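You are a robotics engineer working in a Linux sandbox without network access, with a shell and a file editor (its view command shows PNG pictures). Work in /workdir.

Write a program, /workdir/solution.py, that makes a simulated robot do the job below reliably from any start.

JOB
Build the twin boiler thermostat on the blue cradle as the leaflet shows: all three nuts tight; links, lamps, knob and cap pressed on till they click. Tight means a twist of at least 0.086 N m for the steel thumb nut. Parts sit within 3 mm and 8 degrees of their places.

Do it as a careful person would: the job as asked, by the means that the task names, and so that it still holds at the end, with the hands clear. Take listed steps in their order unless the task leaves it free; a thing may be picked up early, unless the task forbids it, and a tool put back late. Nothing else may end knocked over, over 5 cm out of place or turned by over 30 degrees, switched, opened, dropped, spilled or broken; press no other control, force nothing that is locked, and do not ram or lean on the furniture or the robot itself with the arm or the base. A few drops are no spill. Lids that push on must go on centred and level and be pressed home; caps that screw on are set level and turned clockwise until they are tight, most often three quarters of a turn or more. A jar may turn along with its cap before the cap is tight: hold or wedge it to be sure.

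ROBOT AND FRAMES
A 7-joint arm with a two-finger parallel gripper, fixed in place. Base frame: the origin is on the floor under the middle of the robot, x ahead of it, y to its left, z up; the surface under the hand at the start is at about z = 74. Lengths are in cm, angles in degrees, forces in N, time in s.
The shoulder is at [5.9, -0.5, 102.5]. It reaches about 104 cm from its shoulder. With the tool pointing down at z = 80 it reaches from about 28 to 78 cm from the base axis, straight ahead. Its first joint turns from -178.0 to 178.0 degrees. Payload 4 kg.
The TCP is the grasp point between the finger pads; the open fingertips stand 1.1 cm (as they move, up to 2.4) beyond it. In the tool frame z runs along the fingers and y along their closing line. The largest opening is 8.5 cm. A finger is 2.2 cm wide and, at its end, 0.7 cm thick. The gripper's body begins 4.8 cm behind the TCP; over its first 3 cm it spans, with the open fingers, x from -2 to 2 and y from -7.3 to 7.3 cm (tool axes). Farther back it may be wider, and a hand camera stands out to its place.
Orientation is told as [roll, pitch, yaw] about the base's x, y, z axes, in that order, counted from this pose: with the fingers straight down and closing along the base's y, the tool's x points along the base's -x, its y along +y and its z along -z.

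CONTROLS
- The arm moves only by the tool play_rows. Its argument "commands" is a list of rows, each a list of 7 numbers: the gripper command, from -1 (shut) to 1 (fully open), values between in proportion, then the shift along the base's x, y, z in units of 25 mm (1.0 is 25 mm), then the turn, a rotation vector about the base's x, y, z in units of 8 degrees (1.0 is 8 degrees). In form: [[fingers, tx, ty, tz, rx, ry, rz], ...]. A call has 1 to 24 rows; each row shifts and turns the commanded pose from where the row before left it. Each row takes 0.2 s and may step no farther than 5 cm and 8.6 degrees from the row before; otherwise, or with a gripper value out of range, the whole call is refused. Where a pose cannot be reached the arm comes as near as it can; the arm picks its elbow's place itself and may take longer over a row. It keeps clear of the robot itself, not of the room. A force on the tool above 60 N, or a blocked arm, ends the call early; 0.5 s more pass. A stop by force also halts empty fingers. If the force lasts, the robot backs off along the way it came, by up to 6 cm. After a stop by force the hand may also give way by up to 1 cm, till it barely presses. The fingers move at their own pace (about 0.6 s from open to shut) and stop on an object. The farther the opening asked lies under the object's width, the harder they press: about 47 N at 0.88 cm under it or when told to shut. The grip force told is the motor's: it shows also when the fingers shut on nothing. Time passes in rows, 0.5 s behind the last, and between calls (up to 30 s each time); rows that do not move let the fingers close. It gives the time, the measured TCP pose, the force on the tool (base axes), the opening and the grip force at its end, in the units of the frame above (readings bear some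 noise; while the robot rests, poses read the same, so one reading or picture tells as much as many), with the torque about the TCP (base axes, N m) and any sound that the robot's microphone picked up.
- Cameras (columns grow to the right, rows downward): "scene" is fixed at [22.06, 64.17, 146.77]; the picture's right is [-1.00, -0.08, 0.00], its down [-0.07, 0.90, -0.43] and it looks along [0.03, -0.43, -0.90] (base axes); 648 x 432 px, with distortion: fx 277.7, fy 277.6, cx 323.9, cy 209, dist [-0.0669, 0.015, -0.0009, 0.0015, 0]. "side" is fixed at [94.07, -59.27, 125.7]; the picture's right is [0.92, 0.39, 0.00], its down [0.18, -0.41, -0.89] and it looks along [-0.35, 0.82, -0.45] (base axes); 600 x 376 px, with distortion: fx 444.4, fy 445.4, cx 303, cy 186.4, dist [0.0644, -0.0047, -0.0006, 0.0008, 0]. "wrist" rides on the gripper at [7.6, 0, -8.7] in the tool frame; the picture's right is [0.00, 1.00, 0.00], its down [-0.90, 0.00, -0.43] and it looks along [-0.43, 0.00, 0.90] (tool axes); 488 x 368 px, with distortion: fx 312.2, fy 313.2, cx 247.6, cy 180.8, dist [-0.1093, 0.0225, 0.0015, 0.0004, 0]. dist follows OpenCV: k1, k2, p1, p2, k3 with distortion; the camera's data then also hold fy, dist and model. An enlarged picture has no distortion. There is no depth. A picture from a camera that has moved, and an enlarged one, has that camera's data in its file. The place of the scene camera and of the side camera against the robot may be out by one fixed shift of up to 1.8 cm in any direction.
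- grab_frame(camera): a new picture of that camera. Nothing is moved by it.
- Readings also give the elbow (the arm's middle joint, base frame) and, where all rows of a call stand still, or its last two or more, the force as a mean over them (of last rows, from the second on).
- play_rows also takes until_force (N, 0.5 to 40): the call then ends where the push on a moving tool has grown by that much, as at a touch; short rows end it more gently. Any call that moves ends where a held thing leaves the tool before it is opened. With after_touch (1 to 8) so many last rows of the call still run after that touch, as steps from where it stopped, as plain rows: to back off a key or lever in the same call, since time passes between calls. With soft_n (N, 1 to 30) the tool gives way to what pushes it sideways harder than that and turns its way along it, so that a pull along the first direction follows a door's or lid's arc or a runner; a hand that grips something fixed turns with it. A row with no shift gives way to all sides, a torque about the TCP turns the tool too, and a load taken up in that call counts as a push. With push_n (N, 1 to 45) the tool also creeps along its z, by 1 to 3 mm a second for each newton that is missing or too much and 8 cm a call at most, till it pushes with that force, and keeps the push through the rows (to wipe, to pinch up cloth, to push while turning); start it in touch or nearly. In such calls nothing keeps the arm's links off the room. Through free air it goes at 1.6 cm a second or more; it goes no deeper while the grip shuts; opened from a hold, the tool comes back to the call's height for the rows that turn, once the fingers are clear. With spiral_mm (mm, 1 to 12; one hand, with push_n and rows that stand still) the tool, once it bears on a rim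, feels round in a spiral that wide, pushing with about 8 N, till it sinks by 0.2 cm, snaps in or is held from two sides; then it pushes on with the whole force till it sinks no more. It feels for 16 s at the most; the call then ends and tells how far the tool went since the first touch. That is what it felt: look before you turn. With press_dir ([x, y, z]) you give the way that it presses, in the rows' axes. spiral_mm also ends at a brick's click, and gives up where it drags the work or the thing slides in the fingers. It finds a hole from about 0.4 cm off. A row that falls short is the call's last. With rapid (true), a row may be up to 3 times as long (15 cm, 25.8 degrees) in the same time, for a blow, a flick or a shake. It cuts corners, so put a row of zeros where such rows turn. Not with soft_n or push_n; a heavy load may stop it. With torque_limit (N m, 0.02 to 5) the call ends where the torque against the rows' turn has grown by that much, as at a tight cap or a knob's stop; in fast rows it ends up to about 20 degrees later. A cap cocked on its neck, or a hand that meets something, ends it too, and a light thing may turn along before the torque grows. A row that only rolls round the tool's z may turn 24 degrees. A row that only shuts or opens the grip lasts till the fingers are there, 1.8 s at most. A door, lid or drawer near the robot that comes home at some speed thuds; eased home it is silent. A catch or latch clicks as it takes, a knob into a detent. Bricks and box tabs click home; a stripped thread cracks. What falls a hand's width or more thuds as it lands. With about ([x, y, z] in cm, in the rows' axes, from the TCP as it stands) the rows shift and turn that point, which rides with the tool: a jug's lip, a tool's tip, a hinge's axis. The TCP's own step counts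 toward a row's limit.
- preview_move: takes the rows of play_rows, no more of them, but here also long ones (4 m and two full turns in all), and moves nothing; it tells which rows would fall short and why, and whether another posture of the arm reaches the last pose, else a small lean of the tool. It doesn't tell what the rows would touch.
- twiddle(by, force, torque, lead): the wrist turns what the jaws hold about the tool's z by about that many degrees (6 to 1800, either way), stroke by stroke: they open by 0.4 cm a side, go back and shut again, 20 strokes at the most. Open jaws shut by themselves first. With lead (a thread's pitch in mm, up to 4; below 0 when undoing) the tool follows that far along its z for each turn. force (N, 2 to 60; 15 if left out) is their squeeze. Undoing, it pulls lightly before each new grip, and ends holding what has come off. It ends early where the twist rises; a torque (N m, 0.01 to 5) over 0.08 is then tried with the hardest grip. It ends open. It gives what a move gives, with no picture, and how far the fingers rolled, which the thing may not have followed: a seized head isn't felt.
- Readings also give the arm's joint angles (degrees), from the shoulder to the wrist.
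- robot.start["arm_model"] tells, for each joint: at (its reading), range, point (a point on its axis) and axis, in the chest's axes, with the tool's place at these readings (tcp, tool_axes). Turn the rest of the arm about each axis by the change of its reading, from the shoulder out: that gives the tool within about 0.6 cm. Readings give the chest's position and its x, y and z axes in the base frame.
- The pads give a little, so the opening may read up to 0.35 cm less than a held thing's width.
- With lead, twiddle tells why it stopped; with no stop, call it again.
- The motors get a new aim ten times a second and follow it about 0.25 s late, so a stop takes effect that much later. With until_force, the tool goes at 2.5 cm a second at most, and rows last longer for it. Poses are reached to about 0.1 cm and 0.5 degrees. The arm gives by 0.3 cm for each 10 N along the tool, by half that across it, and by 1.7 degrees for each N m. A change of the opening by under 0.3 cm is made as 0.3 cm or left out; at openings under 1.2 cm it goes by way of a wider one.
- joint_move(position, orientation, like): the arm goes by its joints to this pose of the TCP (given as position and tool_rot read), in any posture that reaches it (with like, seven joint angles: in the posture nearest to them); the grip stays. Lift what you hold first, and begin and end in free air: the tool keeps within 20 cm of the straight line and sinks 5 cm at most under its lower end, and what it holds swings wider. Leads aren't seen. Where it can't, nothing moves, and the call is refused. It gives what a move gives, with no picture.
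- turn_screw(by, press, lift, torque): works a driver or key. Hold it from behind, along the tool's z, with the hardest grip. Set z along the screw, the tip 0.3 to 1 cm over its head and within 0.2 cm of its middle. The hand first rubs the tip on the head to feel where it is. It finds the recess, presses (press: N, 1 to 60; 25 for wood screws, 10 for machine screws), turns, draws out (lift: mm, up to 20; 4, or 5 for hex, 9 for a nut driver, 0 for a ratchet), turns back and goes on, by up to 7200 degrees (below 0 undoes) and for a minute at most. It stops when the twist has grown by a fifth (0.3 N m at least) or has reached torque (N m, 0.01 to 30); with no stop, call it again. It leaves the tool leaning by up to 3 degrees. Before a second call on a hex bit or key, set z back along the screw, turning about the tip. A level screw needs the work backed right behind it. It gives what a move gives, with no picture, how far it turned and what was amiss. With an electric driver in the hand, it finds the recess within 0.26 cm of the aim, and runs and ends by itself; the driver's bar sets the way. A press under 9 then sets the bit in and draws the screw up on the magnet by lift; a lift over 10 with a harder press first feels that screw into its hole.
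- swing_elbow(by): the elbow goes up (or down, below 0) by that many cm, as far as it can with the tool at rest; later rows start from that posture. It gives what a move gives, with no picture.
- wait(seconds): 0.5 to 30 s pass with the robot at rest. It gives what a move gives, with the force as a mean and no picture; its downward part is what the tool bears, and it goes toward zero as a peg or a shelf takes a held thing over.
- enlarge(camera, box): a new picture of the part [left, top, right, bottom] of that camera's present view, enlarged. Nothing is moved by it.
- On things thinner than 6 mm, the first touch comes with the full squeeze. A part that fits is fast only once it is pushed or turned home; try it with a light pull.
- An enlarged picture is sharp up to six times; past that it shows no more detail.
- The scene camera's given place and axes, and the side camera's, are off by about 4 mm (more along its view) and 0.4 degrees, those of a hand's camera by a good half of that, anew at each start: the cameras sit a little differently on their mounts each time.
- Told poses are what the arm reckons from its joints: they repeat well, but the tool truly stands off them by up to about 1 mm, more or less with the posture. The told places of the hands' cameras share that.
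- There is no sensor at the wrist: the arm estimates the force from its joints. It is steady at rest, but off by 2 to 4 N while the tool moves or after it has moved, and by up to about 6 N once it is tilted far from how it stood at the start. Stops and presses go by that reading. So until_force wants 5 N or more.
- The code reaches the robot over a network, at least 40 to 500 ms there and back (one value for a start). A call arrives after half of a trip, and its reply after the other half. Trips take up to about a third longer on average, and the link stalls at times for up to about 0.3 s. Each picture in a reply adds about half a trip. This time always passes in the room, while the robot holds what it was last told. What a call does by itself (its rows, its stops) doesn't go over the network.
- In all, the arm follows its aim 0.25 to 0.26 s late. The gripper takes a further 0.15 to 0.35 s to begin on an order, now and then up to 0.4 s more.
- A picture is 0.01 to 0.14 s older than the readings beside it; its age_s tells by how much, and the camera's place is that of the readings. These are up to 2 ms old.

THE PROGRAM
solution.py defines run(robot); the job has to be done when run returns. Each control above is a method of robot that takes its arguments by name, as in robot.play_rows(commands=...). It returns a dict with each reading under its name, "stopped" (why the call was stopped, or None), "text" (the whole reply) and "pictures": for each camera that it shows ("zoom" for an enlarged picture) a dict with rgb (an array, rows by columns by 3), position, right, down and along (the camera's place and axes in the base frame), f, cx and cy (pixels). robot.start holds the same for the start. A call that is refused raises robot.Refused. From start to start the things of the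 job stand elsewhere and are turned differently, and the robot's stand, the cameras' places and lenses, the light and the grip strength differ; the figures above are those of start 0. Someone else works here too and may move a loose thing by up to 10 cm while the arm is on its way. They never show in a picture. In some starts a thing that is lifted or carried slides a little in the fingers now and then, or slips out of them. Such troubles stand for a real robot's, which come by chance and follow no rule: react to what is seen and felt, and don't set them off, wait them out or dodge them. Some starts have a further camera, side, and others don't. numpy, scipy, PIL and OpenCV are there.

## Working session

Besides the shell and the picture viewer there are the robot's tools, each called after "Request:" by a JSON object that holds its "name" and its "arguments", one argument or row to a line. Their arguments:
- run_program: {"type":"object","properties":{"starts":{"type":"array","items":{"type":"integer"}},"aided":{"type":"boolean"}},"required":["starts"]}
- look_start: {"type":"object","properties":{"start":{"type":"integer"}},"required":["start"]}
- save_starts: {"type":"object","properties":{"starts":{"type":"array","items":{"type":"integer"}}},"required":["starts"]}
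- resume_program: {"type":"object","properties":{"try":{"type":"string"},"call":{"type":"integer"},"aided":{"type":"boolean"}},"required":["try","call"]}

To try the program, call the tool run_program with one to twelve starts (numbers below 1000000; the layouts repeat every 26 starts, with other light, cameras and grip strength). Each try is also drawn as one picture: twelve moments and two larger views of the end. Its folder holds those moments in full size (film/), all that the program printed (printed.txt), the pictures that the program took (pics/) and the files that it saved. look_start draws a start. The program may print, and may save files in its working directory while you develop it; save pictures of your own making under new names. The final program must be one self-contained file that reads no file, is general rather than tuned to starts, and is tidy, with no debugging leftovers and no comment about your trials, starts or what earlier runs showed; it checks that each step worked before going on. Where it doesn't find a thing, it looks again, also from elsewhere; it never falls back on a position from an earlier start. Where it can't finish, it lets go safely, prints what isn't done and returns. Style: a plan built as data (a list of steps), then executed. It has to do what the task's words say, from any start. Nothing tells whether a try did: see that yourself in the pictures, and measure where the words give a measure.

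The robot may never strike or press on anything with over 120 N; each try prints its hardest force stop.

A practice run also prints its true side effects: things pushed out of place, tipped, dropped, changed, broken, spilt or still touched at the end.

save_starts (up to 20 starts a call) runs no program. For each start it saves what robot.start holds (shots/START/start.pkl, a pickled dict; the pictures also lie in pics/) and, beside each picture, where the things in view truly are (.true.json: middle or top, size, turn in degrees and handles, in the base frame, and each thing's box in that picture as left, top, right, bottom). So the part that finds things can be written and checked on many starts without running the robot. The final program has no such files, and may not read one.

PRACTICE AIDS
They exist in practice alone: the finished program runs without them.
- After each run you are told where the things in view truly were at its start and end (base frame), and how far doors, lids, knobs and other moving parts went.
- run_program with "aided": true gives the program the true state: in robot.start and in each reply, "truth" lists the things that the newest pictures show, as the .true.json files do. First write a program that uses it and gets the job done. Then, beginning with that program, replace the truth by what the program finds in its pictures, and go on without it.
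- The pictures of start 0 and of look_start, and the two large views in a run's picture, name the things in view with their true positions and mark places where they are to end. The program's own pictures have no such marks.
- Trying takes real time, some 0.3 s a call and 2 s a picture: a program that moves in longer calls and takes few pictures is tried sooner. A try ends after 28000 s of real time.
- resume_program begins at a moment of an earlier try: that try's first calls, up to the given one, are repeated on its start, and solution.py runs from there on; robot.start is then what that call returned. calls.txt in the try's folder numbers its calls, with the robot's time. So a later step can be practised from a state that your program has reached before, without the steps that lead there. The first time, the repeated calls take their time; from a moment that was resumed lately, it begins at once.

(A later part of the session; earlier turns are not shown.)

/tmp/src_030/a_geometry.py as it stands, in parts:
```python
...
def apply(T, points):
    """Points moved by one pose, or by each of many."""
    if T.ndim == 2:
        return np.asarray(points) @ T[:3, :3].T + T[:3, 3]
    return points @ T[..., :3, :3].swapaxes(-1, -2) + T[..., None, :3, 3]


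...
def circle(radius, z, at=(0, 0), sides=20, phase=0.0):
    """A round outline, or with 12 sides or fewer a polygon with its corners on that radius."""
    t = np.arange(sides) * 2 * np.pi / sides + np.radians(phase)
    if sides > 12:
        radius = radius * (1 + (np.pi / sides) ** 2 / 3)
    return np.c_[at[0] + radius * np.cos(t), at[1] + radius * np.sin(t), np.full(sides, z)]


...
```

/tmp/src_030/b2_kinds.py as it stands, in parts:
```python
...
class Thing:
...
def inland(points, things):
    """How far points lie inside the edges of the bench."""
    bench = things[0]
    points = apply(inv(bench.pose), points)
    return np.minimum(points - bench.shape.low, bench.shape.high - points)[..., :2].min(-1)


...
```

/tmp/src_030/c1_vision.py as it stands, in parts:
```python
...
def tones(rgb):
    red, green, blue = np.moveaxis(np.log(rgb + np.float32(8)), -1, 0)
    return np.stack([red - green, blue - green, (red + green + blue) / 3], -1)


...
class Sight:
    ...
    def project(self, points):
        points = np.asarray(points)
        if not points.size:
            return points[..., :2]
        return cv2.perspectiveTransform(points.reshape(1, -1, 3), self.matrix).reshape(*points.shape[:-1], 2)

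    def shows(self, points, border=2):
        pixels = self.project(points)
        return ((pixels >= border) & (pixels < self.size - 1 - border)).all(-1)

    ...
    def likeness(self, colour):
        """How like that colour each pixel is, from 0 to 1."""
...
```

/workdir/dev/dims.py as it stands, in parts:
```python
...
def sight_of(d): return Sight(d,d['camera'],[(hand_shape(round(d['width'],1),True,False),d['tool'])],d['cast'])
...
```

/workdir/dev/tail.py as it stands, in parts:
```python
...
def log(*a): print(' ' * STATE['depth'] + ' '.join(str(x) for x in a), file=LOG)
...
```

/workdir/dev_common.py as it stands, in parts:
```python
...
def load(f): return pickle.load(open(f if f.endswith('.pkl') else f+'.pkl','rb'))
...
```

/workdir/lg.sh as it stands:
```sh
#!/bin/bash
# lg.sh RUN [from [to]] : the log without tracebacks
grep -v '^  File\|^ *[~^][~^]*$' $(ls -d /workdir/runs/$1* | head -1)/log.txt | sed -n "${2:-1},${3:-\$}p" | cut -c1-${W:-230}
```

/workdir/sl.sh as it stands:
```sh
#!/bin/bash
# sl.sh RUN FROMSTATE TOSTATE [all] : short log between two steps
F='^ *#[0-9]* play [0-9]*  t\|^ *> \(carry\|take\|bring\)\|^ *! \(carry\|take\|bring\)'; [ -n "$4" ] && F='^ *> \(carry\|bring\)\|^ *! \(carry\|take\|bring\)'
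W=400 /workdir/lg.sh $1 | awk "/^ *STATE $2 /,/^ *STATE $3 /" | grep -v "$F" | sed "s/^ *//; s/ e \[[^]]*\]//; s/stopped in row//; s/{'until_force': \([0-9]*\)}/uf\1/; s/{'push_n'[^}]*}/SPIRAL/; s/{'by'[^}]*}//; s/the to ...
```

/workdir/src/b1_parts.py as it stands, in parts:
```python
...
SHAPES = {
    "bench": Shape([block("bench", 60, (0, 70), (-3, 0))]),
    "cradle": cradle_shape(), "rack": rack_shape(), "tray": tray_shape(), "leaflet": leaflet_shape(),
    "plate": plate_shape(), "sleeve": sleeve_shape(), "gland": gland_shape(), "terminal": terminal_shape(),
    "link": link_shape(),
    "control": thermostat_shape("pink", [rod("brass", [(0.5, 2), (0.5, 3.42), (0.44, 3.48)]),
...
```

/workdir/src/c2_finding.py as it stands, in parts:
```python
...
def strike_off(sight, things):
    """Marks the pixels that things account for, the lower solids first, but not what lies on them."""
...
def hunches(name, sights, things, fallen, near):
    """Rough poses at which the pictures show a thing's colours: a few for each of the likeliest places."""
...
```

```bash
cd /workdir && cat dev/stock_t.py; cat src/c1_vision.py
```

```text
from dev.dims import *
# stock_t.py RUN/stockNNN name...
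S=pickle.load(open(glob.glob('/workdir/runs/%s*.pkl'%sys.argv[1])[0],'rb'))
sights=[sight_of(d) for d in S['sights']]
things=[Thing(n,T) for n,T,_ in S['things']]
for t,x in zip(things,S['things']): t.built_in=x[2]
for s in sights: strike_off(s,things)
for name in sys.argv[2:]:
    for fallen in (False,True):
        t=time.time(); M=find(name,sights,things,fallen)
        print(name,fallen,'%.0fs'%(time.time()-t),*['| %.2f %s %s'%(f.quality,apply(f.pose,SHAPES[name].middle).round(1),f.pose[2,:3].round(1)) for f in M[:4]])
# ---------------------------------------------------------------------------------------------
# Pictures, and fitting shapes to their edges
# ---------------------------------------------------------------------------------------------
# A colour runs from a pale to a deep tint, each the logarithm of red and of blue over green,
# and has a range of log brightness.
COLOURS = {
    "bench": ((-0.1, -0.17), (-0.25, -0.3), 3.7, 5.2), "blue": ((-0.15, 0.15), (-0.55, 0.45), 3.5, 5.1),
    "navy": ((-0.03, 0.27), (-0.55, 0.8), 3.5, 5.3), "red": ((0.6, -0.14), (1.6, -0.33), 3.6, 5.1),
    "wood": ((0.25, -0.36), (0.38, -0.6), 3.8, 5.3), "white": ((0, 0), (0.05, -0.05), 4.7, 5.6),
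    "steel": ((0, 0), (0.1, -0.03), 4.3, 5.6), "dark": ((-0.02, -0.02), (0.02, 0), 3.5, 4.9),
    "black": ((0.03, -0.03), (0.35, -0.08), 2.5, 4.2), "brass": ((0.06, -0.45), (0.2, -1.2), 3.6, 5.4),
    "copper": ((0.25, -0.33), (0.5, -0.6), 3.9, 5.2), "pink": ((0.28, 0.03), (0.58, 0.12), 4.1, 5.3),
    "cream": ((0.04, -0.17), (0.1, -0.3), 4.5, 5.5), "brown": ((0.22, -0.18), (0.55, -0.38), 3.7, 5.0),
    "orange": ((0.48, -0.52), (0.9, -1.15), 3.7, 5.2), "green": ((-0.48, -0.42), (-1.7, -1.07), 3.8, 5.4),
}
USUAL_BENCH = (-0.17, -0.26)


def tones(rgb):
    red, green, blue = np.moveaxis(np.log(rgb + np.float32(8)), -1, 0)
    return np.stack([red - green, blue - green, (red + green + blue) / 3], -1)


def colour_cast(rgb):
    """How far the bench's green is off its usual tone."""
    pixels = tones(rgb).reshape(-1, 3)
    off = pixels[pixels[:, 2] > 4.2, :2] - USUAL_BENCH
    near = np.linalg.norm(off, axis=1) < 0.15
    return np.median(off[near], axis=0) if near.sum() > 1000 else np.zeros(2)


class Sight:
    """A picture without distortion, with the pose of its camera (right, down, along)."""

    def __init__(self, picture, camera, cover=(), cast=(0, 0)):
        self.rgb = picture["rgb"]
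        self.tones = tones(cv2.GaussianBlur(self.rgb.astype(np.float32), (0, 0), 0.7)) - np.float32([*cast, 0])
        self.f, self.centre = picture["f"], np.array([picture["cx"], picture["cy"]])
        self.size = np.array(self.rgb.shape[1::-1])
        self.camera, self.cover = camera, list(cover)
        self.matrix = np.array([[self.f, 0, picture["cx"]], [0, self.f, picture["cy"]], [0, 0, 1]]) @ inv(camera)[:3]
        self.layers = {}
        self.open = np.ones(self.rgb.shape[:2], bool)
        for shape, T in self.cover:
            self.open &= ~grown(silhouette(self, shape.solids, T), 3)
        self.unexplained = self.open.astype(np.float32)

    @property
    def eye(self):
        return self.camera[:3, 3]

    def depth(self, points):
        return (np.asarray(points) - self.eye) @ self.camera[:3, 2]

    def project(self, points):
        points = np.asarray(points)
        if not points.size:
            return points[..., :2]
        return cv2.perspectiveTransform(points.reshape(1, -1, 3), self.matrix).reshape(*points.shape[:-1], 2)

    def shows(self, points, border=2):
        pixels = self.project(points)
        return ((pixels >= border) & (pixels < self.size - 1 - border)).all(-1)

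    def rays(self, pixels):
        flat = (np.asarray(pixels, float) - self.centre) / self.f
        return np.concatenate([flat, np.ones_like(flat[..., :1])], -1) @ self.camera[:3, :3].T

    def on_level(self, pixels, z):
        rays = self.rays(pixels)
        return self.eye + rays * ((z - self.eye[2]) / np.minimum(rays[..., 2], -1e-3))[..., None]

    def likeness(self, colour):
        """How like that colour each pixel is, from 0 to 1."""
        if colour not in self.layers:
            pale, deep, darkest, brightest = map(np.float32, COLOURS[colour])
            tint, light = self.tones[..., :2] - pale, self.tones[..., 2]
            nearest = (tint @ (deep - pale) / norm(deep - pale) ** 2).clip(0, 1)[..., None] * (deep - pale)
            slack = 0.04 + 0.09 * np.linalg.norm(pale + nearest, axis=-1)
            misfit = ((tint - nearest) ** 2).sum(-1) / slack ** 2 + ((light - light.clip(darkest, brightest)) / 0.15) ** 2
            glare = (light > 5.35) * (colour in ("brass", "copper", "cream"))
            if colour == "black":
                glare = (light < 4.9) & ((self.tones[..., :2] ** 2).sum(-1) < 0.01)
            self.layers[colour] = np.maximum(1 / (1 + (misfit / 3) ** 3), 0.55 * glare).astype(np.float32)
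        return self.layers[colour]

    def read(self, layer, points):
        """A layer's values where rows of points show; zero outside the picture."""
        return cv2.remap(layer, self.project(points.astype(np.float32)), None, cv2.INTER_LINEAR)

    def evidence(self, colour):
        """What speaks for (above 0) or against something new of that colour at each pixel."""
        return self.unexplained * (self.likeness(colour) - np.float32(0.35))

    def gradients(self, level):
        """Colour gradients as (cos, sin) of the doubled angle times the squared strength."""
        if level not in self.layers:
            image = self.rgb.astype(np.float32)
            for _ in range(level):
                image = cv2.pyrDown(image)
            image = cv2.GaussianBlur(image, (0, 0), 0.6 if level else 1.0)
            scale = 1 / np.sqrt(cv2.GaussianBlur(image, (0, 0), 4) + 15)
            gx, gy = (cv2.Scharr(image, -1, *d) * scale / 32 for d in ((1, 0), (0, 1)))
            self.layers[level] = np.dstack([(gx * gx - gy * gy).sum(2), 2 * (gx * gy).sum(2)])
        return self.layers[level]

    def edge_strength(self, pixels, normals, level):
        """The strength (0 to 1) of an edge across each normal, at rows of pixels, one for each normal."""
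        found = cv2.remap(self.gradients(level), (pixels / 2 ** level).astype(np.float32), None, cv2.INTER_LINEAR)
        nx, ny = normals.T.astype(np.float32)
        across = found[..., 0] * (nx * nx - ny * ny) + found[..., 1] * (2 * nx * ny)
        strength = np.sqrt(np.maximum(2 * across - np.hypot(found[..., 0], found[..., 1]), 0))
        return strength / (strength + 0.35)

    def nearest_edges(self, pixels, normals, width, level):
        """The offset (pixels) along each normal of the likeliest edge, and its strength."""
        steps = np.arange(-int(2 * width) - 1, int(2 * width) + 2)
        line = self.edge_strength(pixels + 2 ** level * steps[:, None, None] * normals, normals, level).T
        left, mid, right, steps = line[:, :-2], line[:, 1:-1], line[:, 2:], steps[1:-1]
        worth = np.where((mid >= left) & (mid > right), mid * np.exp(-0.5 * (steps / width) ** 2), 0)
        rows, best = np.arange(len(mid)), worth.argmax(1)
        left, mid, right = left[rows, best], mid[rows, best], right[rows, best]
        fine = np.clip(0.5 * (left - right) / np.minimum(left - 2 * mid + right, -1e-6), -0.5, 0.5)
        return (steps[best] + fine) * 2 ** level, np.where(worth[rows, best] > 0, mid, 0)


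def unhidden(points, sight, others):
    seen = sight.shows(points)
    for shape, T in list(others) + sight.cover:
        if seen.any():
            seen[seen] = ~shape.hides(T, points[seen], sight.eye)
    return seen


Outline = namedtuple("Outline", "points pixels normals slopes weight")


def outline(shape, T, sight, others=(), count=500):
    """Points on the visible edges; slopes tell how a point's shift moves it along its normal."""
    a, b, n1, n2 = shape.edges.transpose(1, 0, 2)
    to_eye = apply(inv(T), sight.eye) - a
    front1, front2 = (n1 * to_eye).sum(1) > 0, (n2 * to_eye).sum(1) > 0
    weight = np.where(front1 != front2, shape.rim_weight, shape.face_weight * front1)
    edge = np.flatnonzero(weight)
    a, b = apply(T, a[edge]), apply(T, b[edge])
    span = sight.project(b) - sight.project(a)
    length = np.minimum(np.linalg.norm(span, axis=1), 3000)
    ends = np.cumsum(length)
    marks = np.arange(1.0, ends[-1], np.clip(ends[-1] / (2 * count), 2.5, 12))
    k = np.searchsorted(ends, marks)
    share = 1 - (ends[k] - marks) / length[k]
    points = a[k] + share[:, None] * (b - a)[k]
    seen = unhidden(points, sight, [(shape, T)] + list(others))
    k, points = k[seen], points[seen]
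    pixels, normals = sight.project(points), unit(span[k]) @ [[0, 1], [-1, 0]]
    slopes = np.c_[sight.f * normals, -(normals * (pixels - sight.centre)).sum(1)]
    slopes = slopes @ sight.camera[:3, :3].T / sight.depth(points)[:, None]
    return Outline(points, pixels, normals, slopes, weight[edge[k]])


def surface(shape, T, sight, others=()):
    """Points (own frame) spread over what shows of a shape, and their colours; also the share that shows."""
    points, normals, colours = shape.skin
    facing = (unit(apply(inv(T), sight.eye) - points) * normals).sum(1) * (0.7 + 0.3 * normals @ T[2, :3])
    facing = facing > np.arange(len(points)) % 10 / 10 + 0.05
    points, colours = points[facing], colours[facing]
    seen = unhidden(apply(T, points), sight, [(shape, T)] + list(others))
    return points[seen], colours[seen], seen.mean()


def colour_match(sight, points, colours):
    """The sum of the likenesses, for each row of points."""
    return sum(sight.read(sight.likeness(c), points[:, colours == c]).sum(1) for c in set(colours))


# How far a pose may be off: shifts (cm) along the axes, then turns (degrees) about them.
Leeway = namedtuple("Leeway", "sigma axes", defaults=[np.eye(3)])
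Fit = namedtuple("Fit", "pose quality support shown")


def search_pose(shape, T, sights, leeway, others=(), rounds=5):
    """Finds the pose roughly, by drawing poses and narrowing in on those that match best."""
    dice, sigma, pivot = np.random.default_rng(1), np.array(leeway.sigma, float), apply(T, shape.middle)
    mean, spread = np.zeros(6), np.eye(6)
    for _ in range(rounds):
        now = stepped(T, mean * sigma, leeway.axes, pivot)[0]
        views = [(s, outline(shape, now, s, others, 150), *surface(shape, now, s, others)[:2]) for s in sights]
        views = [view for view in views if len(view[1].points) > 5 and len(view[2]) > 5]
        if not views:
            break
        for _ in range(2):
            draws = dice.multivariate_normal(mean, spread, 200)
            poses = stepped(T, draws * sigma, leeway.axes, pivot)
            edges, colour = 0, 0
            for sight, rim, points, colours in views:
                pixels = sight.project(apply(poses @ inv(now), rim.points))
                blur = min(np.median(pixels.std(0)) / 2, np.ptp(rim.pixels, axis=0).min() / 12)
                level = int(np.log2(np.clip(blur, 1, 8)))
                edges += sight.edge_strength(pixels, rim.normals, level) @ rim.weight
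                colour += colour_match(sight, apply(poses, points), colours)
            worth = (edges / sum(v[1].weight.sum() for v in views) + colour / sum(len(v[2]) for v in views)
                     - 0.004 * (draws ** 2).sum(1))
            best = draws[np.argsort(-worth)[:20]]
            spread = 0.7 * (best - mean).T @ (best - mean) / len(best) + 0.15 * spread
            mean = best.mean(0)
    return stepped(T, mean * sigma, leeway.axes, pivot)[0]


def fit_pose(shape, T, sights, leeway, others=(), start=None):
    """Settles the pose on the nearest edges, within the leeway about T; it may start from elsewhere.

    The shape may show a little larger or smaller than it is, which makes a seventh unknown.
    """
    pivot, prior = apply(T, shape.middle), np.diag(1 / np.r_[leeway.sigma, 0.02 / shape.radius] ** 2)
    now = T if start is None else start
    for width in (4, 3, 2, 2, 1.5):
        rows = []
        middle = apply(now, shape.middle)
        for sight in sights:
            rim = outline(shape, now, sight, others)
            if len(rim.points) > 5:
                scale = sight.f / sight.depth(middle)
                level = int(width * scale > 150)
                offsets, strength = sight.nearest_edges(rim.pixels, rim.normals, width, level)
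                blur = np.hypot(0.3 * width * 2 ** level, 0.008 * scale)
                arms = rim.points - middle
                slopes = np.c_[rim.slopes @ leeway.axes, np.radians(np.cross(arms, rim.slopes)) @ leeway.axes,
                               (arms * rim.slopes).sum(1)]
                rows.append(np.c_[slopes / blur, offsets / blur, strength, rim.weight])
        if not rows:
            return Fit(T, 0.0, 0.0, 0.0)
        slopes, (offsets, strength, weight) = np.vstack(rows)[:, :7], np.vstack(rows)[:, 7:].T
        gone = np.r_[(middle - pivot) @ leeway.axes, turn_between(T, now) @ leeway.axes, 0]
        trust = strength ** 2 * weight * min(1, 60 / weight.sum())
        step = np.zeros(7)
        for _ in range(5):
            weighted = slopes.T * trust / (1 + ((offsets - slopes @ step) / 1.5) ** 2) ** 2
            step = np.linalg.solve(weighted @ slopes + prior, weighted @ offsets - prior @ gone)
        now = stepped(now, step[:6], leeway.axes, middle)[0]
    support = weight @ (np.minimum(strength / 0.5, 1) / (1 + ((offsets - slopes @ step) / 2) ** 4)) / weight.sum()
    faces = [(s, *surface(shape, now, s, others)) for s in sights]
    colour = sum(np.sum(colour_match(s, apply(now, p)[None], c)) for s, p, c, _ in faces)
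    colour /= max(sum(len(face[1]) for face in faces), 1)
    return Fit(now, float(np.sqrt(support * colour)), support, max(face[3] for face in faces))


def find_pose(shape, T, sights, leeway, others=()):
    return fit_pose(shape, T, sights, leeway, others, search_pose(shape, T, sights, leeway, others))


def camera_error(shots):
    """The hand camera's true pose in its told frame, from where pictures show the open pads."""
    sights = [Sight(picture, inv(tool) @ camera_pose(picture)) for picture, tool in shots]
    seen = find_pose(Shape(pads(OPEN)), np.eye(4), sights, Leeway([0.25, 0.25, 0.3, 0.1, 0.03, 0.15]))
    return inv(sights[0].camera) @ inv(seen.pose) @ sights[0].camera
```

```bash
cd /workdir && cat > /tmp/v.py <<'E'
from dev.dims import *
S=pickle.load(open(glob.glob('/workdir/runs/%s*.pkl'%sys.argv[1])[0],'rb'))
sights=[sight_of(d) for d in S['sights']]
things=[Thing(n,T) for n,T,_ in S['things']]
for t,x in zip(things,S['things']): t.built_in=x[2]
for s in sights: strike_off(s,things)
p=np.array(eval(sys.argv[2]))
print(inland(p,things))
ims=[]
for i,s in enumerate(sights):
    if s.shows(p[None])[0]:
        u,v=s.project(p[None])[0].astype(int); print(i,u,v,s.open[v,u],s.unexplained[v,u],s.tones[v,u],s.likeness(sys.argv[3])[v,u], s.f)
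        im=s.rgb[...,::-1].copy(); cv2.circle(im,(u,v),25,(0,255,255)); ims.append(cv2.resize(im,(488,368)))
        ims.append(cv2.resize(cv2.cvtColor((255*s.likeness(sys.argv[3])*s.unexplained).astype(np.uint8),cv2.COLOR_GRAY2BGR),(488,368)))
if ims: cv2.imwrite('v.png',np.vstack([np.hstack(ims[i:i+2]) for i in range(0,min(len(ims),6),2)]))
print([(apply(T,SHAPES[sys.argv[4]].middle).round(1)) for T in hunches(sys.argv[4],sights[::3],things,False,None)])
E
cp /tmp/v.py dev/where.py; python3 -m dev.where 034_start33/stock830 "[36.7,28.3,74.9]" steel nut
```

```text
4.761940777125567
0 104 262 False 0.0 [ 0.06 -0.07  4.02] 0.23832968 281.4
3 244 218 True 1.0 [-0.18 -0.28  4.63] 8.132093e-05 281.4
4 427 362 True 1.0 [-0.16 -0.25  4.86] 0.00015696582 492.8
5 60 362 True 1.0 [-0.17 -0.25  4.83] 0.00014687527 496.2
6 387 258 False 0.0 [ 0.04 -0.06  5.03] 0.94855684 281.4
[array([37.2, 20.9, 74.5]), array([35.7, 22.6, 74.5]), array([58.1, 28.4, 75.4]), array([48.7, 40.2, 75.4])]
```

View /workdir/v.png

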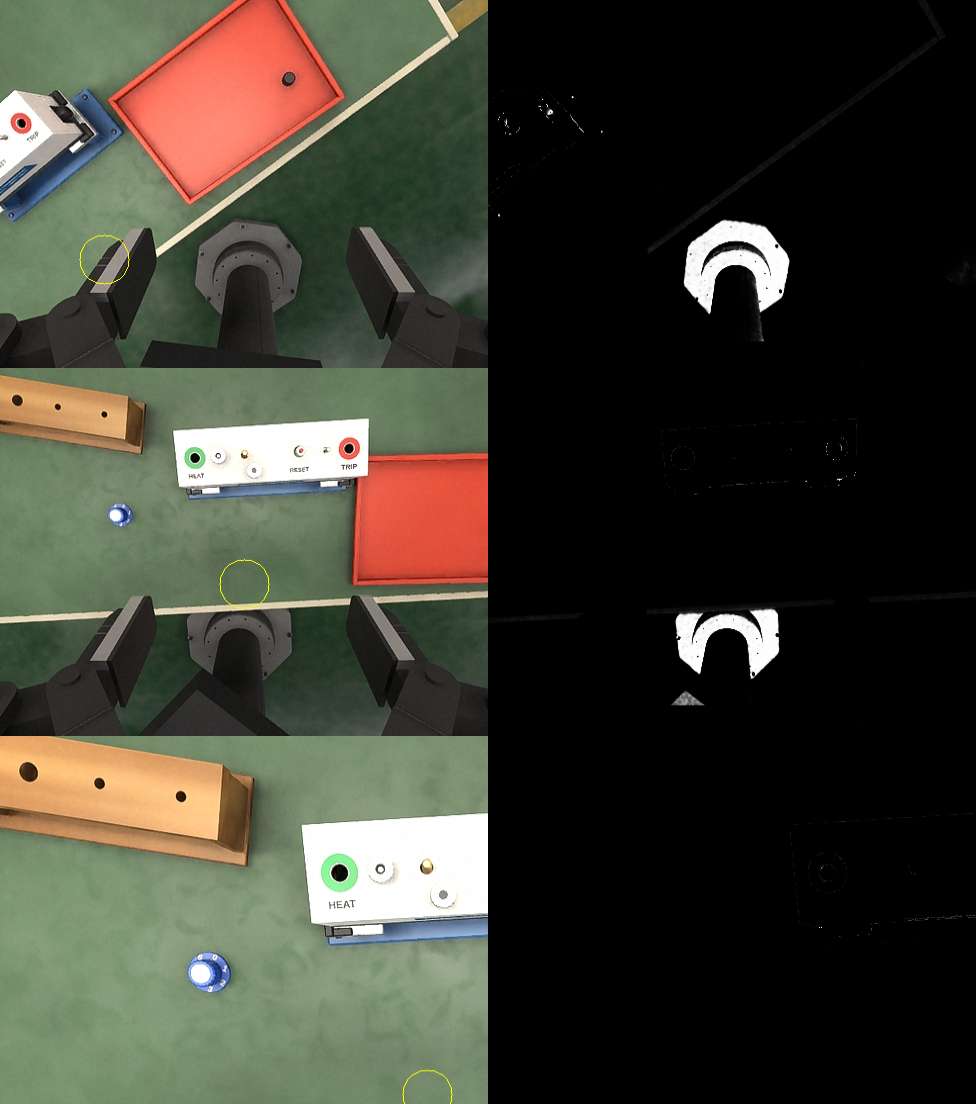

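```bash
cd /workdir && W=170 ./sl.sh 034_start33 12 13 | head -75
```

```text
STATE 12 call 277
> do middle nut (546s)
f090 nut q0.64 s0.67 v1.00 [-0.29 -0.01 0.04 -0.21 0.14 2.47]
f091 nut q0.64 s0.66 v1.00 [-0.02 -0. 0. -0. 0. 1.83]
#282 play 5 uf9 t470 [54.59, 13.84, 77.05] F [0.5, -1.8, 0.6] w 2.72 0.1 j3 -11 
f092 plate q0.72 s0.68 v0.32 [-0. -0.01 0. 0.01 0.01 0.02]
f093 nut q0.59 s0.66 v1.00 [-0.01 0. -0.02 -0.02 -0.39 -0.19]
f094 nut q0.59 s0.63 v1.00 [ 0. -0.01 -0.04 -0.2 4.37 -0.5 ]
> put middle nut (570s)
#291 play 13 uf7 t484 [52.28, 38.17, 89.08] F [1.5, -0.8, 1.0] w 1.59 36.8 j3 -54 8: TOUCH
= lower 0.77
#292 play 3 SPIRAL t502 [52.32, 38.21, 88.69] F [-1.6, -8.0, 6.5] w 1.59 36.8 j3 -52 : [0.0, 0.02, -0.06]
#303 play 10 uf7 t511 [52.35, 38.48, 89.04] F [0.1, -2.5, -1.0] w 1.59 36.6 j3 -52 5: TOUCH
= lower 0.73
f095 nut q0.63 s0.73 v1.00 [0.09 0.25 0. 0.02 0.18 1.29]
= gone_astray 0.0
= put 0.71
> screw nut (644s)
f096 nut q0.36 s0.26 v0.90 [ 0.53 -0.06 -0.74 0.15 0.22 0.23]
f097 plate q0.79 s0.85 v0.38 [ 0.04 0.02 -0. 0.02 -0.01 0.18]
f098 nut q0.39 s0.29 v0.91 [ 0.51 -0.05 -0.69 0.09 0.2 0.22]
f099 plate q0.84 s0.87 v0.39 [ 0. 0.01 -0. 0.01 -0.02 -0.1 ]
f100 nut q0.00 s0.00 v0.00 [0. 0. 0. 0. 0. 0.]
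f101 nut q0.51 s0.35 v1.00 [ 0.79 -0.04 -0.06 -0.28 0.04 0.54]
! inspect the nut does not sit in its place
! screw the nut does not sit in its place
! do the nut does not sit in its place
> do middle nut (651s)
> look_round (651s)
find nut (True,) [0.91, 0.88, 0.83] [53.4 38.34 86.22] [ 1. 0. -0.04]
stock: dropped [] missing []
> examine nut (654s)
find nut (True,) [0.83, 0.81, 0.81] [53.7 38.34 82.02] [ 1. -0. 0.01]
f102 nut q0.00 s0.00 v0.00 [0. 0. 0. 0. 0. 0.]
f103 nut q0.00 s0.00 v0.00 [0. 0. 0. 0. 0. 0.]
f104 nut q0.78 s0.76 v1.00 [-0.01 0.01 0.25 1.71 -0.54 0.39]
f105 nut q0.78 s0.76 v1.00 [-0.01 0.01 0.25 1.71 -0.54 0.39]
f106 nut q0.00 s0.00 v0.00 [0. 0. 0. 0. 0. 0.]
f107 nut q0.00 s0.00 v0.00 [0. 0. 0. 0. 0. 0.]
f108 nut q0.00 s0.00 v0.00 [0. 0. 0. 0. 0. 0.]
f109 nut q0.00 s0.00 v0.00 [0. 0. 0. 0. 0. 0.]
f110 nut q0.78 s0.76 v1.00 [ 0.01 0.02 0.16 0.8 -2.12 1.16]
f111 nut q0.78 s0.76 v1.00 [ 0.01 0.02 0.16 0.8 -2.12 1.16]
f112 nut q0.71 s0.75 v1.00 [-0.11 -0.02 0.01 0.07 0.22 -0.32]
f113 nut q0.71 s0.74 v1.00 [-0. 0. -0. 0. 0. -0.]
#327 play 6 uf9 t538 [52.75, 38.4, 88.21] F [-2.2, -1.4, 1.4] w 2.56 0.0 j3 -12 
f114 nut q0.42 s0.56 v0.99 [-0.01 -0.02 -0.01 -0.01 -0.33 0.18]
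f115 nut q0.46 s0.64 v0.99 [-0. -0.04 -0.03 0.31 3.67 -0.01]
#334 play 7 uf7 t549 [33.83, 48.53, 76.7] F [-0.5, -2.0, 0.4] w 1.48 30.7 j3 2 7: TOUCH
= lower 0.04
f116 nut q0.51 s0.63 v1.00 [ 0.11 -0.07 0.05 -1.55 -0.58 2.8 ]
f117 nut q0.47 s0.55 v1.00 [ 0.02 -0.04 0. -0. -0. -0.03]
#341 play 5 uf9 t562 [33.73, 48.85, 76.66] F [0.0, -3.1, -3.6] w 2.6 0.0 j3 -26 
f118 nut q0.67 s0.62 v1.00 [ 0. -0.02 0.01 -0.11 -0.91 -0.44]
f119 nut q0.69 s0.66 v1.00 [-0.06 -0.01 0.08 -0.1 -3.26 -0.63]
#349 play 9 uf7 t575 [26.29, 53.04, 76.15] F [1.2, -0.7, -5.2] w 1.48 28.4 j3 15 5: TOUCH
= lower 0.65
f120 nut q0.63 s0.65 v1.00 [-0.08 0.07 -0.01 0.07 0.02 -3.53]
f121 nut q0.62 s0.63 v1.00 [-0. 0. 0. 0. 0. -1.]
#356 play 6 uf9 t589 [27.9, 52.08, 76.73] F [-0.7, -3.2, 0.2] w 2.6 0.0 j3 -38 
f122 plate q0.72 s0.67 v0.33 [-0.04 -0.01 0. 0.01 0.01 -0.09]
f123 nut q0.60 s0.65 v1.00 [-0.01 0. -0.01 -0.08 1.49 0.03]
f124 nut q0.63 s0.71 v1.00 [-0. 0. -0.01 -0.03 3.62 0.69]
> put middle nut (732s)
#364 play 12 uf7 t602 [52.29, 38.28, 88.24] F [-0.8, -0.7, 2.6] w 1.59 37.9 j3 -55 12: TOUCH
= lower 0.0
! put the nut seems to be upside down
! do the nut seems to be upside down
> do middle nut (739s)
f125 nut q0.61 s0.76 v1.00 [-0.03 0.01 -0.05 -0.13 -0.71 0.07]
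f126 nut q0.61 s0.77 v1.00 [-0. 0.01 -0.1 -0.3 -1.41 0.7 ]
#370 play 7 uf7 t611 [27.92, 52.03, 76.74] F [-0.9, 0.0, -0.6] w 1.59 37.8 j3 -44 6: TOUCH
= lower 0.08
f127 nut q0.68 s0.71 v1.00 [-0.05 0.01 -0.02 -0.44 -0.08 -3.61]
f128 nut q0.68 s0.72 v1.00 [-0.01 0.01 -0. -0. 0. -2.12]
```

```bash
cd /workdir && W=170 ./sl.sh 034_start30 0 1 | head -50; W=170 ./lg.sh 034_start30 30 75 | sed 's/^ *//; s/ e \[[^]]*\]//' | grep -v "^find"
```

```text
stock: dropped [] missing []
> carry sleeve (100s)
> take sleeve (100s)
#30 play 22  t71 [47.95, 49.01, 87.27] F [-0.1, -1.2, -0.6] w 2.73 0.1 j3 41 
f001 sleeve q0.80 s0.84 v0.89 [-0.18  0.02 -0.02 -0.1  -0.11 -1.84]
f002 sleeve q0.79 s0.82 v0.88 [-0.    0.   -0.   -0.   -0.    0.03]
#32 play 1  t72 [48.46, 48.8, 84.89] F [-0.9, -0.6, -0.3] w 2.73 0.0 j3 40 
#33 play 6 {'until_force': 9} t74 [49.0, 48.47, 82.38] F [-1.1, 0.6, -0.6] w 2.73 0.1 j3 40 
#34 play 2  t76 [48.99, 48.49, 82.41] F [-1.1, 0.7, -0.3] w 1.71 37.7 j3 40 
#35 play 4  t77 [49.01, 48.48, 83.99] F [-0.8, 0.8, -3.0] w 1.71 38.1 j3 40 
> bring (124s)
#36 play 21  t83 [36.5, 70.12, 89.29] F [0.0, 1.1, -2.9] w 1.71 38.3 j3 15 
f003 rack q0.92 s0.87 v0.36 [-0.1  -0.02  0.01  0.03 -0.02  0.1 ]
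f004 sleeve q0.61 s0.77 v0.93 [ 0.03 -0.    0.01 -0.22  0.2  -0.08]
f005 sleeve q0.61 s0.78 v0.93 [ 0.05  0.   -0.02 -0.21  0.2  -0.16]
#39 play 1  t85 [36.41, 70.13, 89.01] F [0.0, 0.6, -1.9] w 1.71 38.2 j3 15 
#40 play 2  t86 [36.43, 70.14, 88.12] F [0.0, 1.0, -1.3] w 1.71 38.2 j3 15 
#41 play 7 {'until_force': 7} t88 [36.47, 70.19, 87.58] F [-1.3, -0.5, 3.6] w 1.71 37.6 j3 15 
#42 play 10 {'until_force': 7} t89 [36.49, 70.27, 87.86] F [-1.1, -1.3, 3.9] w 1.71 38.7 j3 14 stopped in row 3: TOUCH
= lower 5.25
#43 play 3 {'push_n': 12, 'spiral_mm': 2.0, 'press_dir': [0, 0, -1]} t106 [36.38, 70.25, 87.77] F [1.6, 0.8, 6.7] w 1.71 38.3 j3 13 the tool went sinc
#44 play 1  t107 [36.3, 70.21, 87.78] F [1.2, 1.8, 5.5] w 1.71 37.9 j3 13 
#45 play 1  t108 [36.29, 70.22, 87.78] F [1.4, 2.2, 4.3] w 1.71 38.9 j3 13 
#46 play 1  t109 [36.28, 70.22, 87.78] F [1.6, 2.6, 3.2] w 1.71 37.2 j3 13 
#47 play 1  t110 [36.22, 70.25, 87.77] F [1.4, 2.8, 2.2] w 1.71 38.0 j3 12 
#48 play 1  t111 [36.14, 70.23, 87.78] F [0.5, 2.6, 1.9] w 1.71 38.5 j3 12 
#49 play 1  t112 [36.14, 70.22, 87.78] F [0.5, 2.9, 1.7] w 1.71 38.1 j3 12 
#50 play 1  t113 [36.05, 70.13, 87.64] F [-1.5, 0.0, 4.7] w 1.71 38.5 j3 12 
#51 play 1  t114 [36.12, 70.15, 87.72] F [-0.5, 2.6, -1.4] w 1.71 38.0 j3 12 
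#52 play 5 {'until_force': 7} t116 [36.06, 70.11, 87.62] F [-0.7, 1.9, -0.8] w 1.71 37.5 j3 12 stopped in row 5: TOUCH
= lower 5.01
#53 play 3 {'push_n': 12, 'spiral_mm': 2.0, 'press_dir': [0, 0, -1]} t122 [36.09, 69.98, 82.96] F [1.0, 0.2, -0.3] w 1.71 38.1 j3 11 the tool went s
#54 play 1  t123 [36.08, 69.96, 83.0] F [0.7, 0.3, -1.1] w 1.71 37.7 j3 12 
#55 play 7 {'until_force': 7} t125 [36.1, 69.99, 82.96] F [0.6, -0.2, -0.6] w 1.71 38.1 j3 11 stopped in row 6: TOUCH
= lower 0.35
f006 sleeve q0.70 s0.76 v0.72 [-0.36 -0.15  0.   -0.16  0.46 -0.58]
= gone_astray 1.0
#57 play 7  t127 [36.11, 70.01, 89.34] F [-0.3, 1.8, -2.0] w 1.71 38.3 j3 12 
! carry the sleeve does not go into its place
! do the sleeve does not go into its place
> do back plate (198s)
```

```bash
cd /workdir && cat > dev/lows.py <<'E'
import glob,re,sys,collections
D=collections.defaultdict(list)
for f in sorted(sum([glob.glob('runs/%s*/log.txt'%r) for r in sys.argv[1:]],[])):
    cur=None
    for l in open(f):
        m=re.search(r'> put (.*) \(',l)
        if m: cur=m.group(1).replace('left ','').replace('right ',''); seq=[]
        elif cur:
            m=re.search(r'= lower (\S+)',l)
            if m: seq.append(float(m.group(1)))
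            if '= put' in l or '! put' in l: D[cur].append((seq,'!' in l,f[5:-8])); cur=None
import numpy as np
for k,v in D.items():
    one=np.array([s[0] for s,bad,_ in v if len(s)==1 and not bad])
    print(k,len(v),'first-go %d: %.2f %.2f %.2f'%(len(one),one.min(),np.median(one),one.max()))
    for s,bad,f in v:
        if len(s)>1 or bad: print('     ',f,s,'!'*bad)
E
python3 dev/lows.py 026 027 029 032 033 034
```

```text
back plate 32 first-go 16: -0.04 0.07 0.15
      026_start10 [0.72, 0.03] 
      026_start11 [0.55, -0.01] 
      026_start15 [0.31, 0.02] 
      026_start16 [0.74, 0.08] 
      026_start18 [0.58, 0.01] 
      026_start19 [0.48, 0.03] 
      027_start0 [0.26, 0.22] 
      027_start12 [0.59, 0.07] 
      027_start25 [0.5, 0.02] 
      027_start3 [0.47, 0.03] 
      032_start12 [0.74, 0.14] 
      032_start15 [0.44, 0.04] 
      033_start4 [0.43, 0.05] 
      033_start9 [0.43, 0.01] 
      034_start30 [0.84, 0.11] 
      034_start32 [0.48, 0.0] 
sleeve 64 first-go 61: -0.07 0.05 0.24
      027_start0 [5.06, 0.09] 
      027_start8 [4.7, -0.28] 
      032_start15 [4.98, 0.04] 
gland 57 first-go 35: -0.08 0.00 0.21
      026_start11 [1.41, 0.02] 
      026_start11 [1.25, -0.06] 
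      026_start15 [1.11, 0.02] 
      026_start18 [1.29, -0.04] 
      026_start19 [1.27, -0.07] 
      026_start4 [1.38, 0.01] 
      026_start7 [1.39, 0.06] 
      027_start0 [1.45, 0.34] 
      027_start0 [1.5, 0.18] 
      027_start0 [1.44, 0.09] 
      027_start20 [1.3, -0.05] 
      027_start20 [1.33, -0.01] 
      027_start24 [1.48, 0.21] 
      027_start24 [1.37, 0.06] 
      027_start25 [1.32, 0.11] 
      027_start3 [1.39, 0.04] 
      029_start24 [1.17, 0.02] 
      029_start24 [1.15, -0.08] 
      029_start26 [1.27, -0.0] 
      032_start12 [1.4, 0.04] 
      032_start6 [1.46, 0.09] 
      034_start32 [1.29, -0.01] 
terminal block 62 first-go 58: -0.17 0.02 0.23
      026_start10 [0.33, 0.03] 
      026_start18 [0.41, 0.12] 
      029_start14 [0.33, 0.07] 
      033_start4 [0.32, 0.06] 
link 58 first-go 43: 0.03 0.15 0.56
      026_start10 [0.61, 0.04] 
      026_start16 [0.57, 0.01] 
      026_start19 [0.86, 0.25] 
      026_start4 [0.56, 0.01] 
      026_start4 [0.64, 0.1] 
      026_start7 [0.76, 0.24] 
      027_start0 [1.06, 0.4] 
      027_start0 [0.75, 0.15] 
      027_start14 [0.68, 0.16] 
      029_start8 [0.66, 0.16] 
      033_start19 [0.78, 0.8] !
      033_start19 [0.76, 0.72] !
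      033_start19 [0.81, 0.81] !
      033_start19 [0.75, 0.78] !
      034_start30 [0.69, 0.11] 
control thermostat 25 first-go 23: -0.53 0.03 0.18
      027_start0 [0.33, 0.31] 
      027_start8 [0.5, 0.5] 
safety limiter 24 first-go 24: -0.33 0.01 0.17
clamp bar 26 first-go 24: -0.10 -0.01 0.24
      027_start0 [0.84, -0.07] 
      033_start1 [1.4, 0.16] 
middle nut 28 first-go 22: 0.39 0.48 0.57
      026_start11 [0.74, 0.41] 
      027_start0 [0.77, 0.39] 
      029_start8 [0.65, 0.38] 
      034_start33 [0.77, 0.73] 
      034_start33 [0.0] !
      034_start33 [0.67, 0.35] 
hood 20 first-go 20: -0.03 0.03 0.19
nut 40 first-go 20: -0.01 0.46 0.60
      026_start10 [0.69, 0.38] 
      026_start10 [0.69, 0.34] 
      026_start11 [0.72, 0.33] 
      026_start15 [0.86, 0.48] 
      026_start18 [0.78, 0.39] 
      026_start18 [0.75, 0.39] 
      026_start19 [0.69, 0.27] 
      026_start7 [0.73, 0.31] 
      027_start0 [0.69, 0.31] 
      027_start0 [0.7, 0.34] 
      027_start12 [0.77, 0.4] 
      027_start12 [0.67, 0.21] 
      027_start14 [0.74, 0.43] 
      027_start25 [0.71, 0.34] 
      027_start3 [0.71, 0.33] 
      027_start3 [0.78, 0.29] 
      029_start14 [0.72, 0.39] 
      029_start26 [0.68, 0.7] 
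      029_start8 [0.74, 0.43] 
      034_start31 [-0.0] !
green lamp 18 first-go 12: -0.02 0.05 0.17
      026_start11 [0.9, -0.06] 
      026_start15 [0.96, 0.08] 
      026_start18 [0.84, 0.03] 
      026_start7 [0.91, 0.09] 
      027_start0 [1.11, 0.18] 
      027_start3 [0.93, -0.06] 
red lamp 19 first-go 17: -0.64 0.03 0.33
      026_start18 [0.9, 0.08] 
      026_start19 [0.79, -0.04] 
knob 25 first-go 9: -0.51 0.13 0.21
      026_start11 [1.03, 0.12] 
      026_start15 [1.22, 0.17] 
      026_start16 [1.11, 0.16] 
      026_start4 [1.17, 0.08] 
      027_start0 [1.05, 0.01] 
      027_start12 [1.13, 0.14] 
      027_start14 [1.14, 0.15] 
      027_start25 [1.09, 0.13] 
      027_start3 [1.19, 0.11] 
      034_start33 [1.14, 0.75, 0.73] !
      034_start33 [1.03, 0.74, 0.73] !
      034_start33 [1.06, 0.78, 0.78] !
      034_start33 [0.8, 0.73] !
      034_start33 [0.87, 0.86] !
      034_start33 [0.9, 0.89] !
      034_start33 [1.18, 0.78, 0.76] 
reset cap 24 first-go 14: -0.59 0.01 0.42
      026_start15 [0.6, 0.07] 
      027_start14 [1.02, 1.02] !
      027_start14 [1.03, 1.06] !
      027_start14 [1.02, 1.02] !
      027_start14 [1.01, 1.02] !
      027_start14 [1.02, 1.02] !
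      027_start14 [1.02, 0.98] !
      027_start20 [0.63, 0.02] 
      027_start3 [0.6, -0.01] 
      029_start14 [0.56, 0.02] 
```

```bash
cd /workdir && W=150 ./sl.sh 034_start33 18 19 | grep -v "^f[0-9]\|^find" | tail -75
```

```text
#1558 play 3 SPIRAL t2824 [50.27, 40.23, 90.46] F [-2.4, -4.7, 7.7] w 2.4 43.5 j3 -43 : [0.0, 0.03, -0.01]
#1566 play 10 uf7 t2831 [50.26, 40.27, 90.47] F [-1.0, -2.5, -0.6] w 2.4 44.1 j3 -43 6: TOUCH
= lower 0.73
= gone_astray 0.0
#1568 play 7 uf10 t2833 [50.26, 40.28, 90.47] F [-0.6, -2.1, -1.1] w 2.4 44.1 j3 -43 6: TOUCH
! put the knob does not go into its place
! do the knob does not go into its place
> do knob (4313s)
> put knob (4320s)
#1593 play 15 uf7 t2853 [50.25, 40.22, 90.77] F [-1.8, -2.2, 0.3] w 2.4 44.1 j3 -43 8: TOUCH
= lower 1.06
#1594 play 3 SPIRAL t2870 [50.24, 40.14, 90.48] F [0.3, 0.0, 5.9] w 2.4 44.2 j3 -41 : [-0.01, -0.08, -0.29]
#1603 play 11 uf7 t2878 [50.2, 40.13, 90.49] F [-0.4, 0.3, -0.8] w 2.4 43.7 j3 -41 7: TOUCH
= lower 0.78
#1604 play 3 SPIRAL t2896 [50.22, 40.2, 90.48] F [-2.0, -7.4, 5.8] w 2.4 43.9 j3 -39 : [0.01, 0.06, -0.01]
#1613 play 10 uf7 t2904 [50.21, 40.18, 90.49] F [-1.4, -5.8, -0.5] w 2.4 43.6 j3 -39 6: TOUCH
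= lower 0.78
= gone_astray 0.0
#1615 play 7 uf10 t2905 [50.22, 40.19, 90.49] F [-0.8, -6.0, -0.3] w 2.4 44.3 j3 -39 6: TOUCH
! put the knob does not go into its place
! do the knob does not go into its place
> do knob (4568s)
#1639 play 7 uf7 t2928 [26.05, 51.96, 76.72] F [-0.8, -2.0, -0.7] w 2.4 44.2 j3 -48 6: TOUCH
= lower 0.04
#1646 play 5 uf9 t2941 [25.74, 51.94, 76.83] F [-1.5, -4.2, -1.1] w 3.35 0.1 j3 -5 
> put knob (4605s)
#1654 play 15 uf7 t2953 [50.18, 40.45, 90.61] F [-2.2, -2.6, -0.7] w 2.4 35.6 j3 14 10: TOUCH
= lower 0.8
#1655 play 3 SPIRAL t2970 [50.18, 40.42, 90.5] F [0.0, -1.2, 4.3] w 2.4 35.8 j3 14 : [0.01, -0.02, -0.1]
#1665 play 10 uf7 t2978 [50.12, 40.38, 90.54] F [0.1, -1.4, -1.5] w 2.4 35.4 j3 14 6: TOUCH
= lower 0.73
= gone_astray 0.0
#1667 play 7 uf10 t2980 [50.15, 40.4, 90.52] F [-0.4, -1.9, -2.1] w 2.4 36.3 j3 14 6: TOUCH
! put the knob does not go into its place
! do the knob does not go into its place
> do knob (4737s)
> put knob (4743s)
#1691 play 16 uf7 t3002 [50.26, 40.15, 90.61] F [-1.3, -2.2, 1.7] w 2.36 36.1 j3 12 11: TOUCH
= lower 0.87
#1692 play 3 SPIRAL t3019 [50.31, 40.21, 90.6] F [-4.4, -5.6, 8.1] w 2.36 36.2 j3 12 : [0.04, 0.05, -0.01]
#1700 play 11 uf7 t3026 [50.2, 40.34, 90.6] F [-2.0, -3.4, 0.4] w 2.36 35.5 j3 12 5: TOUCH
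= lower 0.86
= gone_astray 0.0
#1702 play 7 uf10 t3028 [50.21, 40.34, 90.6] F [-2.4, -2.7, 0.7] w 2.36 35.9 j3 12 5: TOUCH
! put the knob does not go into its place
! do the knob does not go into its place
> do knob (4860s)
> put knob (4868s)
#1727 play 15 uf7 t3049 [50.25, 40.15, 90.61] F [-2.8, -0.5, 0.0] w 2.36 36.1 j3 11 9: TOUCH
= lower 0.9
#1728 play 3 SPIRAL t3066 [50.25, 40.2, 90.61] F [-3.1, -5.4, 7.9] w 2.36 36.2 j3 11 : [0.0, 0.05, 0.0]
#1736 play 11 uf7 t3073 [50.19, 40.24, 90.6] F [-0.7, -2.8, -1.1] w 2.36 36.0 j3 11 6: TOUCH
= lower 0.89
= gone_astray 0.0
#1738 play 7 uf10 t3075 [50.19, 40.25, 90.61] F [-1.1, -2.8, -1.0] w 2.36 36.0 j3 11 5: TOUCH
! put the knob does not go into its place
! do the knob does not go into its place
> do knob (5005s)
#1763 play 7 uf7 t3104 [28.04, 52.23, 76.82] F [-2.0, -3.8, 0.2] w 2.36 36.5 j3 -19 6: TOUCH
= lower 0.12
#1769 play 5 uf9 t3115 [28.05, 52.22, 76.81] F [-1.7, -4.2, 0.9] w 3.35 0.1 j3 14 
> put knob (5048s)
#1778 play 15 uf7 t3132 [50.14, 40.41, 90.94] F [-1.0, -3.3, 0.5] w 2.36 36.0 j3 -28 8: TOUCH
= lower 1.18
#1779 play 3 SPIRAL t3149 [50.41, 40.3, 90.52] F [-5.1, -4.3, 9.3] w 2.36 35.9 j3 -28 : [0.24, -0.13, -0.42]
#1786 play 11 uf7 t3156 [50.5, 40.26, 90.54] F [-2.4, -3.7, -1.2] w 2.36 35.8 j3 -28 7: TOUCH
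= lower 0.78
#1787 play 3 SPIRAL t3173 [50.54, 40.29, 90.49] F [-1.9, -5.0, 6.2] w 2.36 34.9 j3 -27 : [0.04, 0.05, -0.02]
#1798 play 11 uf7 t3182 [50.42, 40.38, 90.52] F [2.0, -3.4, -3.2] w 2.36 36.0 j3 -28 6: TOUCH
= lower 0.76
= gone_astray 0.0
#1800 play 7 uf10 t3184 [50.41, 40.39, 90.47] F [0.4, -3.1, -3.4] w 2.36 35.5 j3 -28 5: TOUCH
= put -0.05
> press knob (5224s)
STATE 19 call 1810
```

```bash
cd /workdir && W=150 ./sl.sh 034_start33 19 99 | grep "DROP\|^find\|^!\|stock" | head -40; W=150 ./sl.sh 034_start33 16 18 | grep "DROP\|^find\|^!\|stock\|> drag" | head -50
```

```text
DROP 16 17 [54.28 36.34 92.22]
! do the cap slipped out of the fingers
find cap (True,) [0.72, 0.67, 0.56] [53.55 37.77 87.82] [ 1. -0. 0.01]
stock: dropped [] missing []
find cap (True,) [0.77, 0.65, 0.63] [53.58 37.76 87.81] [1. 0. 0.]
DROP 29 38 [28.31 52.31 92.87]
! do the cap slipped out of the fingers
find cap (True,) [0.47, 0.47, 0.4] [45.4 45.23 81.43] [ 0. -0. 1.]
stock: dropped [] missing []
find cap (True,) []
! examine the cap is not where it was
find cap (True,) [0.2, 0.16, 0.14] [57.35 29.6 81.39] [ 1. -0. 0.]
stock: dropped [] missing ['cap']
find cap (True,) [0.39, 0.38, 0.37] [59.56 31.38 81.66] [ 0.81 -0. -0.58]
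stock: dropped [] missing []
find cap (True,) []
! examine the cap is not where it was
find cap (True,) [0.22, 0.19] [42.69 14.52 75.1 ] [-0. -0. 1.]
stock: dropped [] missing ['cap']
find cap (True,) [0.34, 0.33, 0.31] [59.21 31.09 81.26] [-0. -0. 1.]
stock: dropped [] missing ['cap']
! do the cap is not to be seen
find cap (True,) [0.39, 0.37, 0.37] [59.47 31.59 81.28] [1. 0. 0.]
stock: dropped [] missing []
find cap (True,) []
! examine the cap is not where it was
find cap (True,) [0.26, 0.26, 0.26] [42.65 14.99 74.97] [1. 0. 0.]
stock: dropped [] missing ['cap']
find cap (True,) [0.32, 0.31, 0.31] [45.46 45.57 81.4 ] [ 0.81 0. -0.58]
stock: dropped [] missing ['cap']
! do the cap is not to be seen
find cap (True,) [0.33, 0.33, 0.33] [44.96 45.48 81.83] [ 0.15 -0.2 -0.97]
stock: dropped [] missing []
find cap (True,) []
! examine the cap is not where it was
find cap (True,) [0.24, 0.21, 0.19] [23.94 33.81 75.15] [ 0.86 -0.21 -0.47]
stock: dropped [] missing ['cap']
find cap (True,) [0.21, 0.21, 0.21] [59.59 31.08 81.44] [ 0.82 -0. -0.58]
stock: dropped [] missing ['cap']
! do the cap is not to be seen
DROP 1 19 [29.23 74.67 90.82]
! do the green lamp slipped out of the fingers
find green lamp (True,) [0.43, 0.35, 0.31] [42.84 14.97 75.82] [ 1. -0.05 0.01]
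stock: dropped [] missing []
find green lamp (True,) []
! examine the green lamp is not where it was
find green lamp (True,) []
stock: dropped [] missing ['green lamp']
find green lamp (True,) [0.58, 0.57, 0.56] [31.48 76.11 81.14] [ 1. -0. -0.01]
stock: dropped [] missing []
find green lamp (True,) [0.79, 0.78, 0.43] [31.42 76.04 80.81] [ 1. -0. -0.02]
> drag green lamp (2871s)
find green lamp (True,) [0.79, 0.79, 0.79] [31.56 76.51 80.82] [ 1. 0. -0.01]
> drag green lamp (2938s)
find green lamp (True,) []
! examine the green lamp is not where it was
! do the green lamp is not where it was
find green lamp (True,) [0.69, 0.59, 0.4] [28.47 59.49 75.28] [ 0. -0.01 1. ]
find red lamp (True,) [0.97, 0.93, 0.33] [31.17 73.43 80.1 ] [0. 0.02 1. ]
stock: dropped ['red lamp'] missing []
find green lamp (True,) [0.84, 0.83, 0.45] [28.14 58.69 74.67] [ 1. -0. -0.04]
find red lamp (True,) [0.82, 0.24, 0.24] [31.01 73.28 81.14] [0.01 0.02 1. ]
DROP 13 16 [18.39 59.87 84. ]
! do the green lamp slipped out of the fingers
find green lamp (True,) [0.75, 0.74, 0.73] [ 6.62 63.61 74.82] [ 1. 0.01 -0.01]
stock: dropped [] missing []
find green lamp (True,) [0.82, 0.81, 0.81] [ 6.57 63.52 74.7 ] [ 1. 0. -0.]
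DROP 14 20 [55.31 40.79 93.85]
! do the red lamp slipped out of the fingers
find red lamp (True,) [0.83, 0.82, 0.63] [66.38 41.6 74.73] [ 1. -0. -0.03]
stock: dropped [] missing []
find red lamp (True,) [0.83, 0.82, 0.47] [66.29 41.52 74.7 ] [ 1. -0.01 -0.05]
DROP 10 25 [49.91 50.78 90.62]
! do the red lamp slipped out of the fingers
find red lamp (True,) [0.78, 0.75, 0.5] [48.73 63.59 74.76] [ 1. -0. -0.05]
stock: dropped [] missing []
find red lamp (True,) [0.84, 0.84, 0.5] [48.47 63.36 74.68] [ 1. -0. -0.04]
> drag red lamp (3189s)
find red lamp (True,) [0.87, 0.87, 0.86] [46.07 62.56 74.7 ] [ 1. 0. -0.04]
> drag red lamp (3295s)
find red lamp (True,) []
! examine the red lamp is not where it was
! do the red lamp is not where it was
find red lamp (True,) [0.82, 0.81, 0.61] [46.65 61.5 74.7 ] [ 1. 0.01 -0.03]
stock: dropped [] missing []
find red lamp (True,) [0.84, 0.83, 0.45] [46.61 61.42 74.67] [ 1. -0. -0.04]
> drag red lamp (3360s)
find red lamp (True,) [0.83, 0.81, 0.43] [47.76 61.67 74.68] [ 1. -0.01 -0.03]
> drag red lamp (3413s)
find red lamp (True,) []
```

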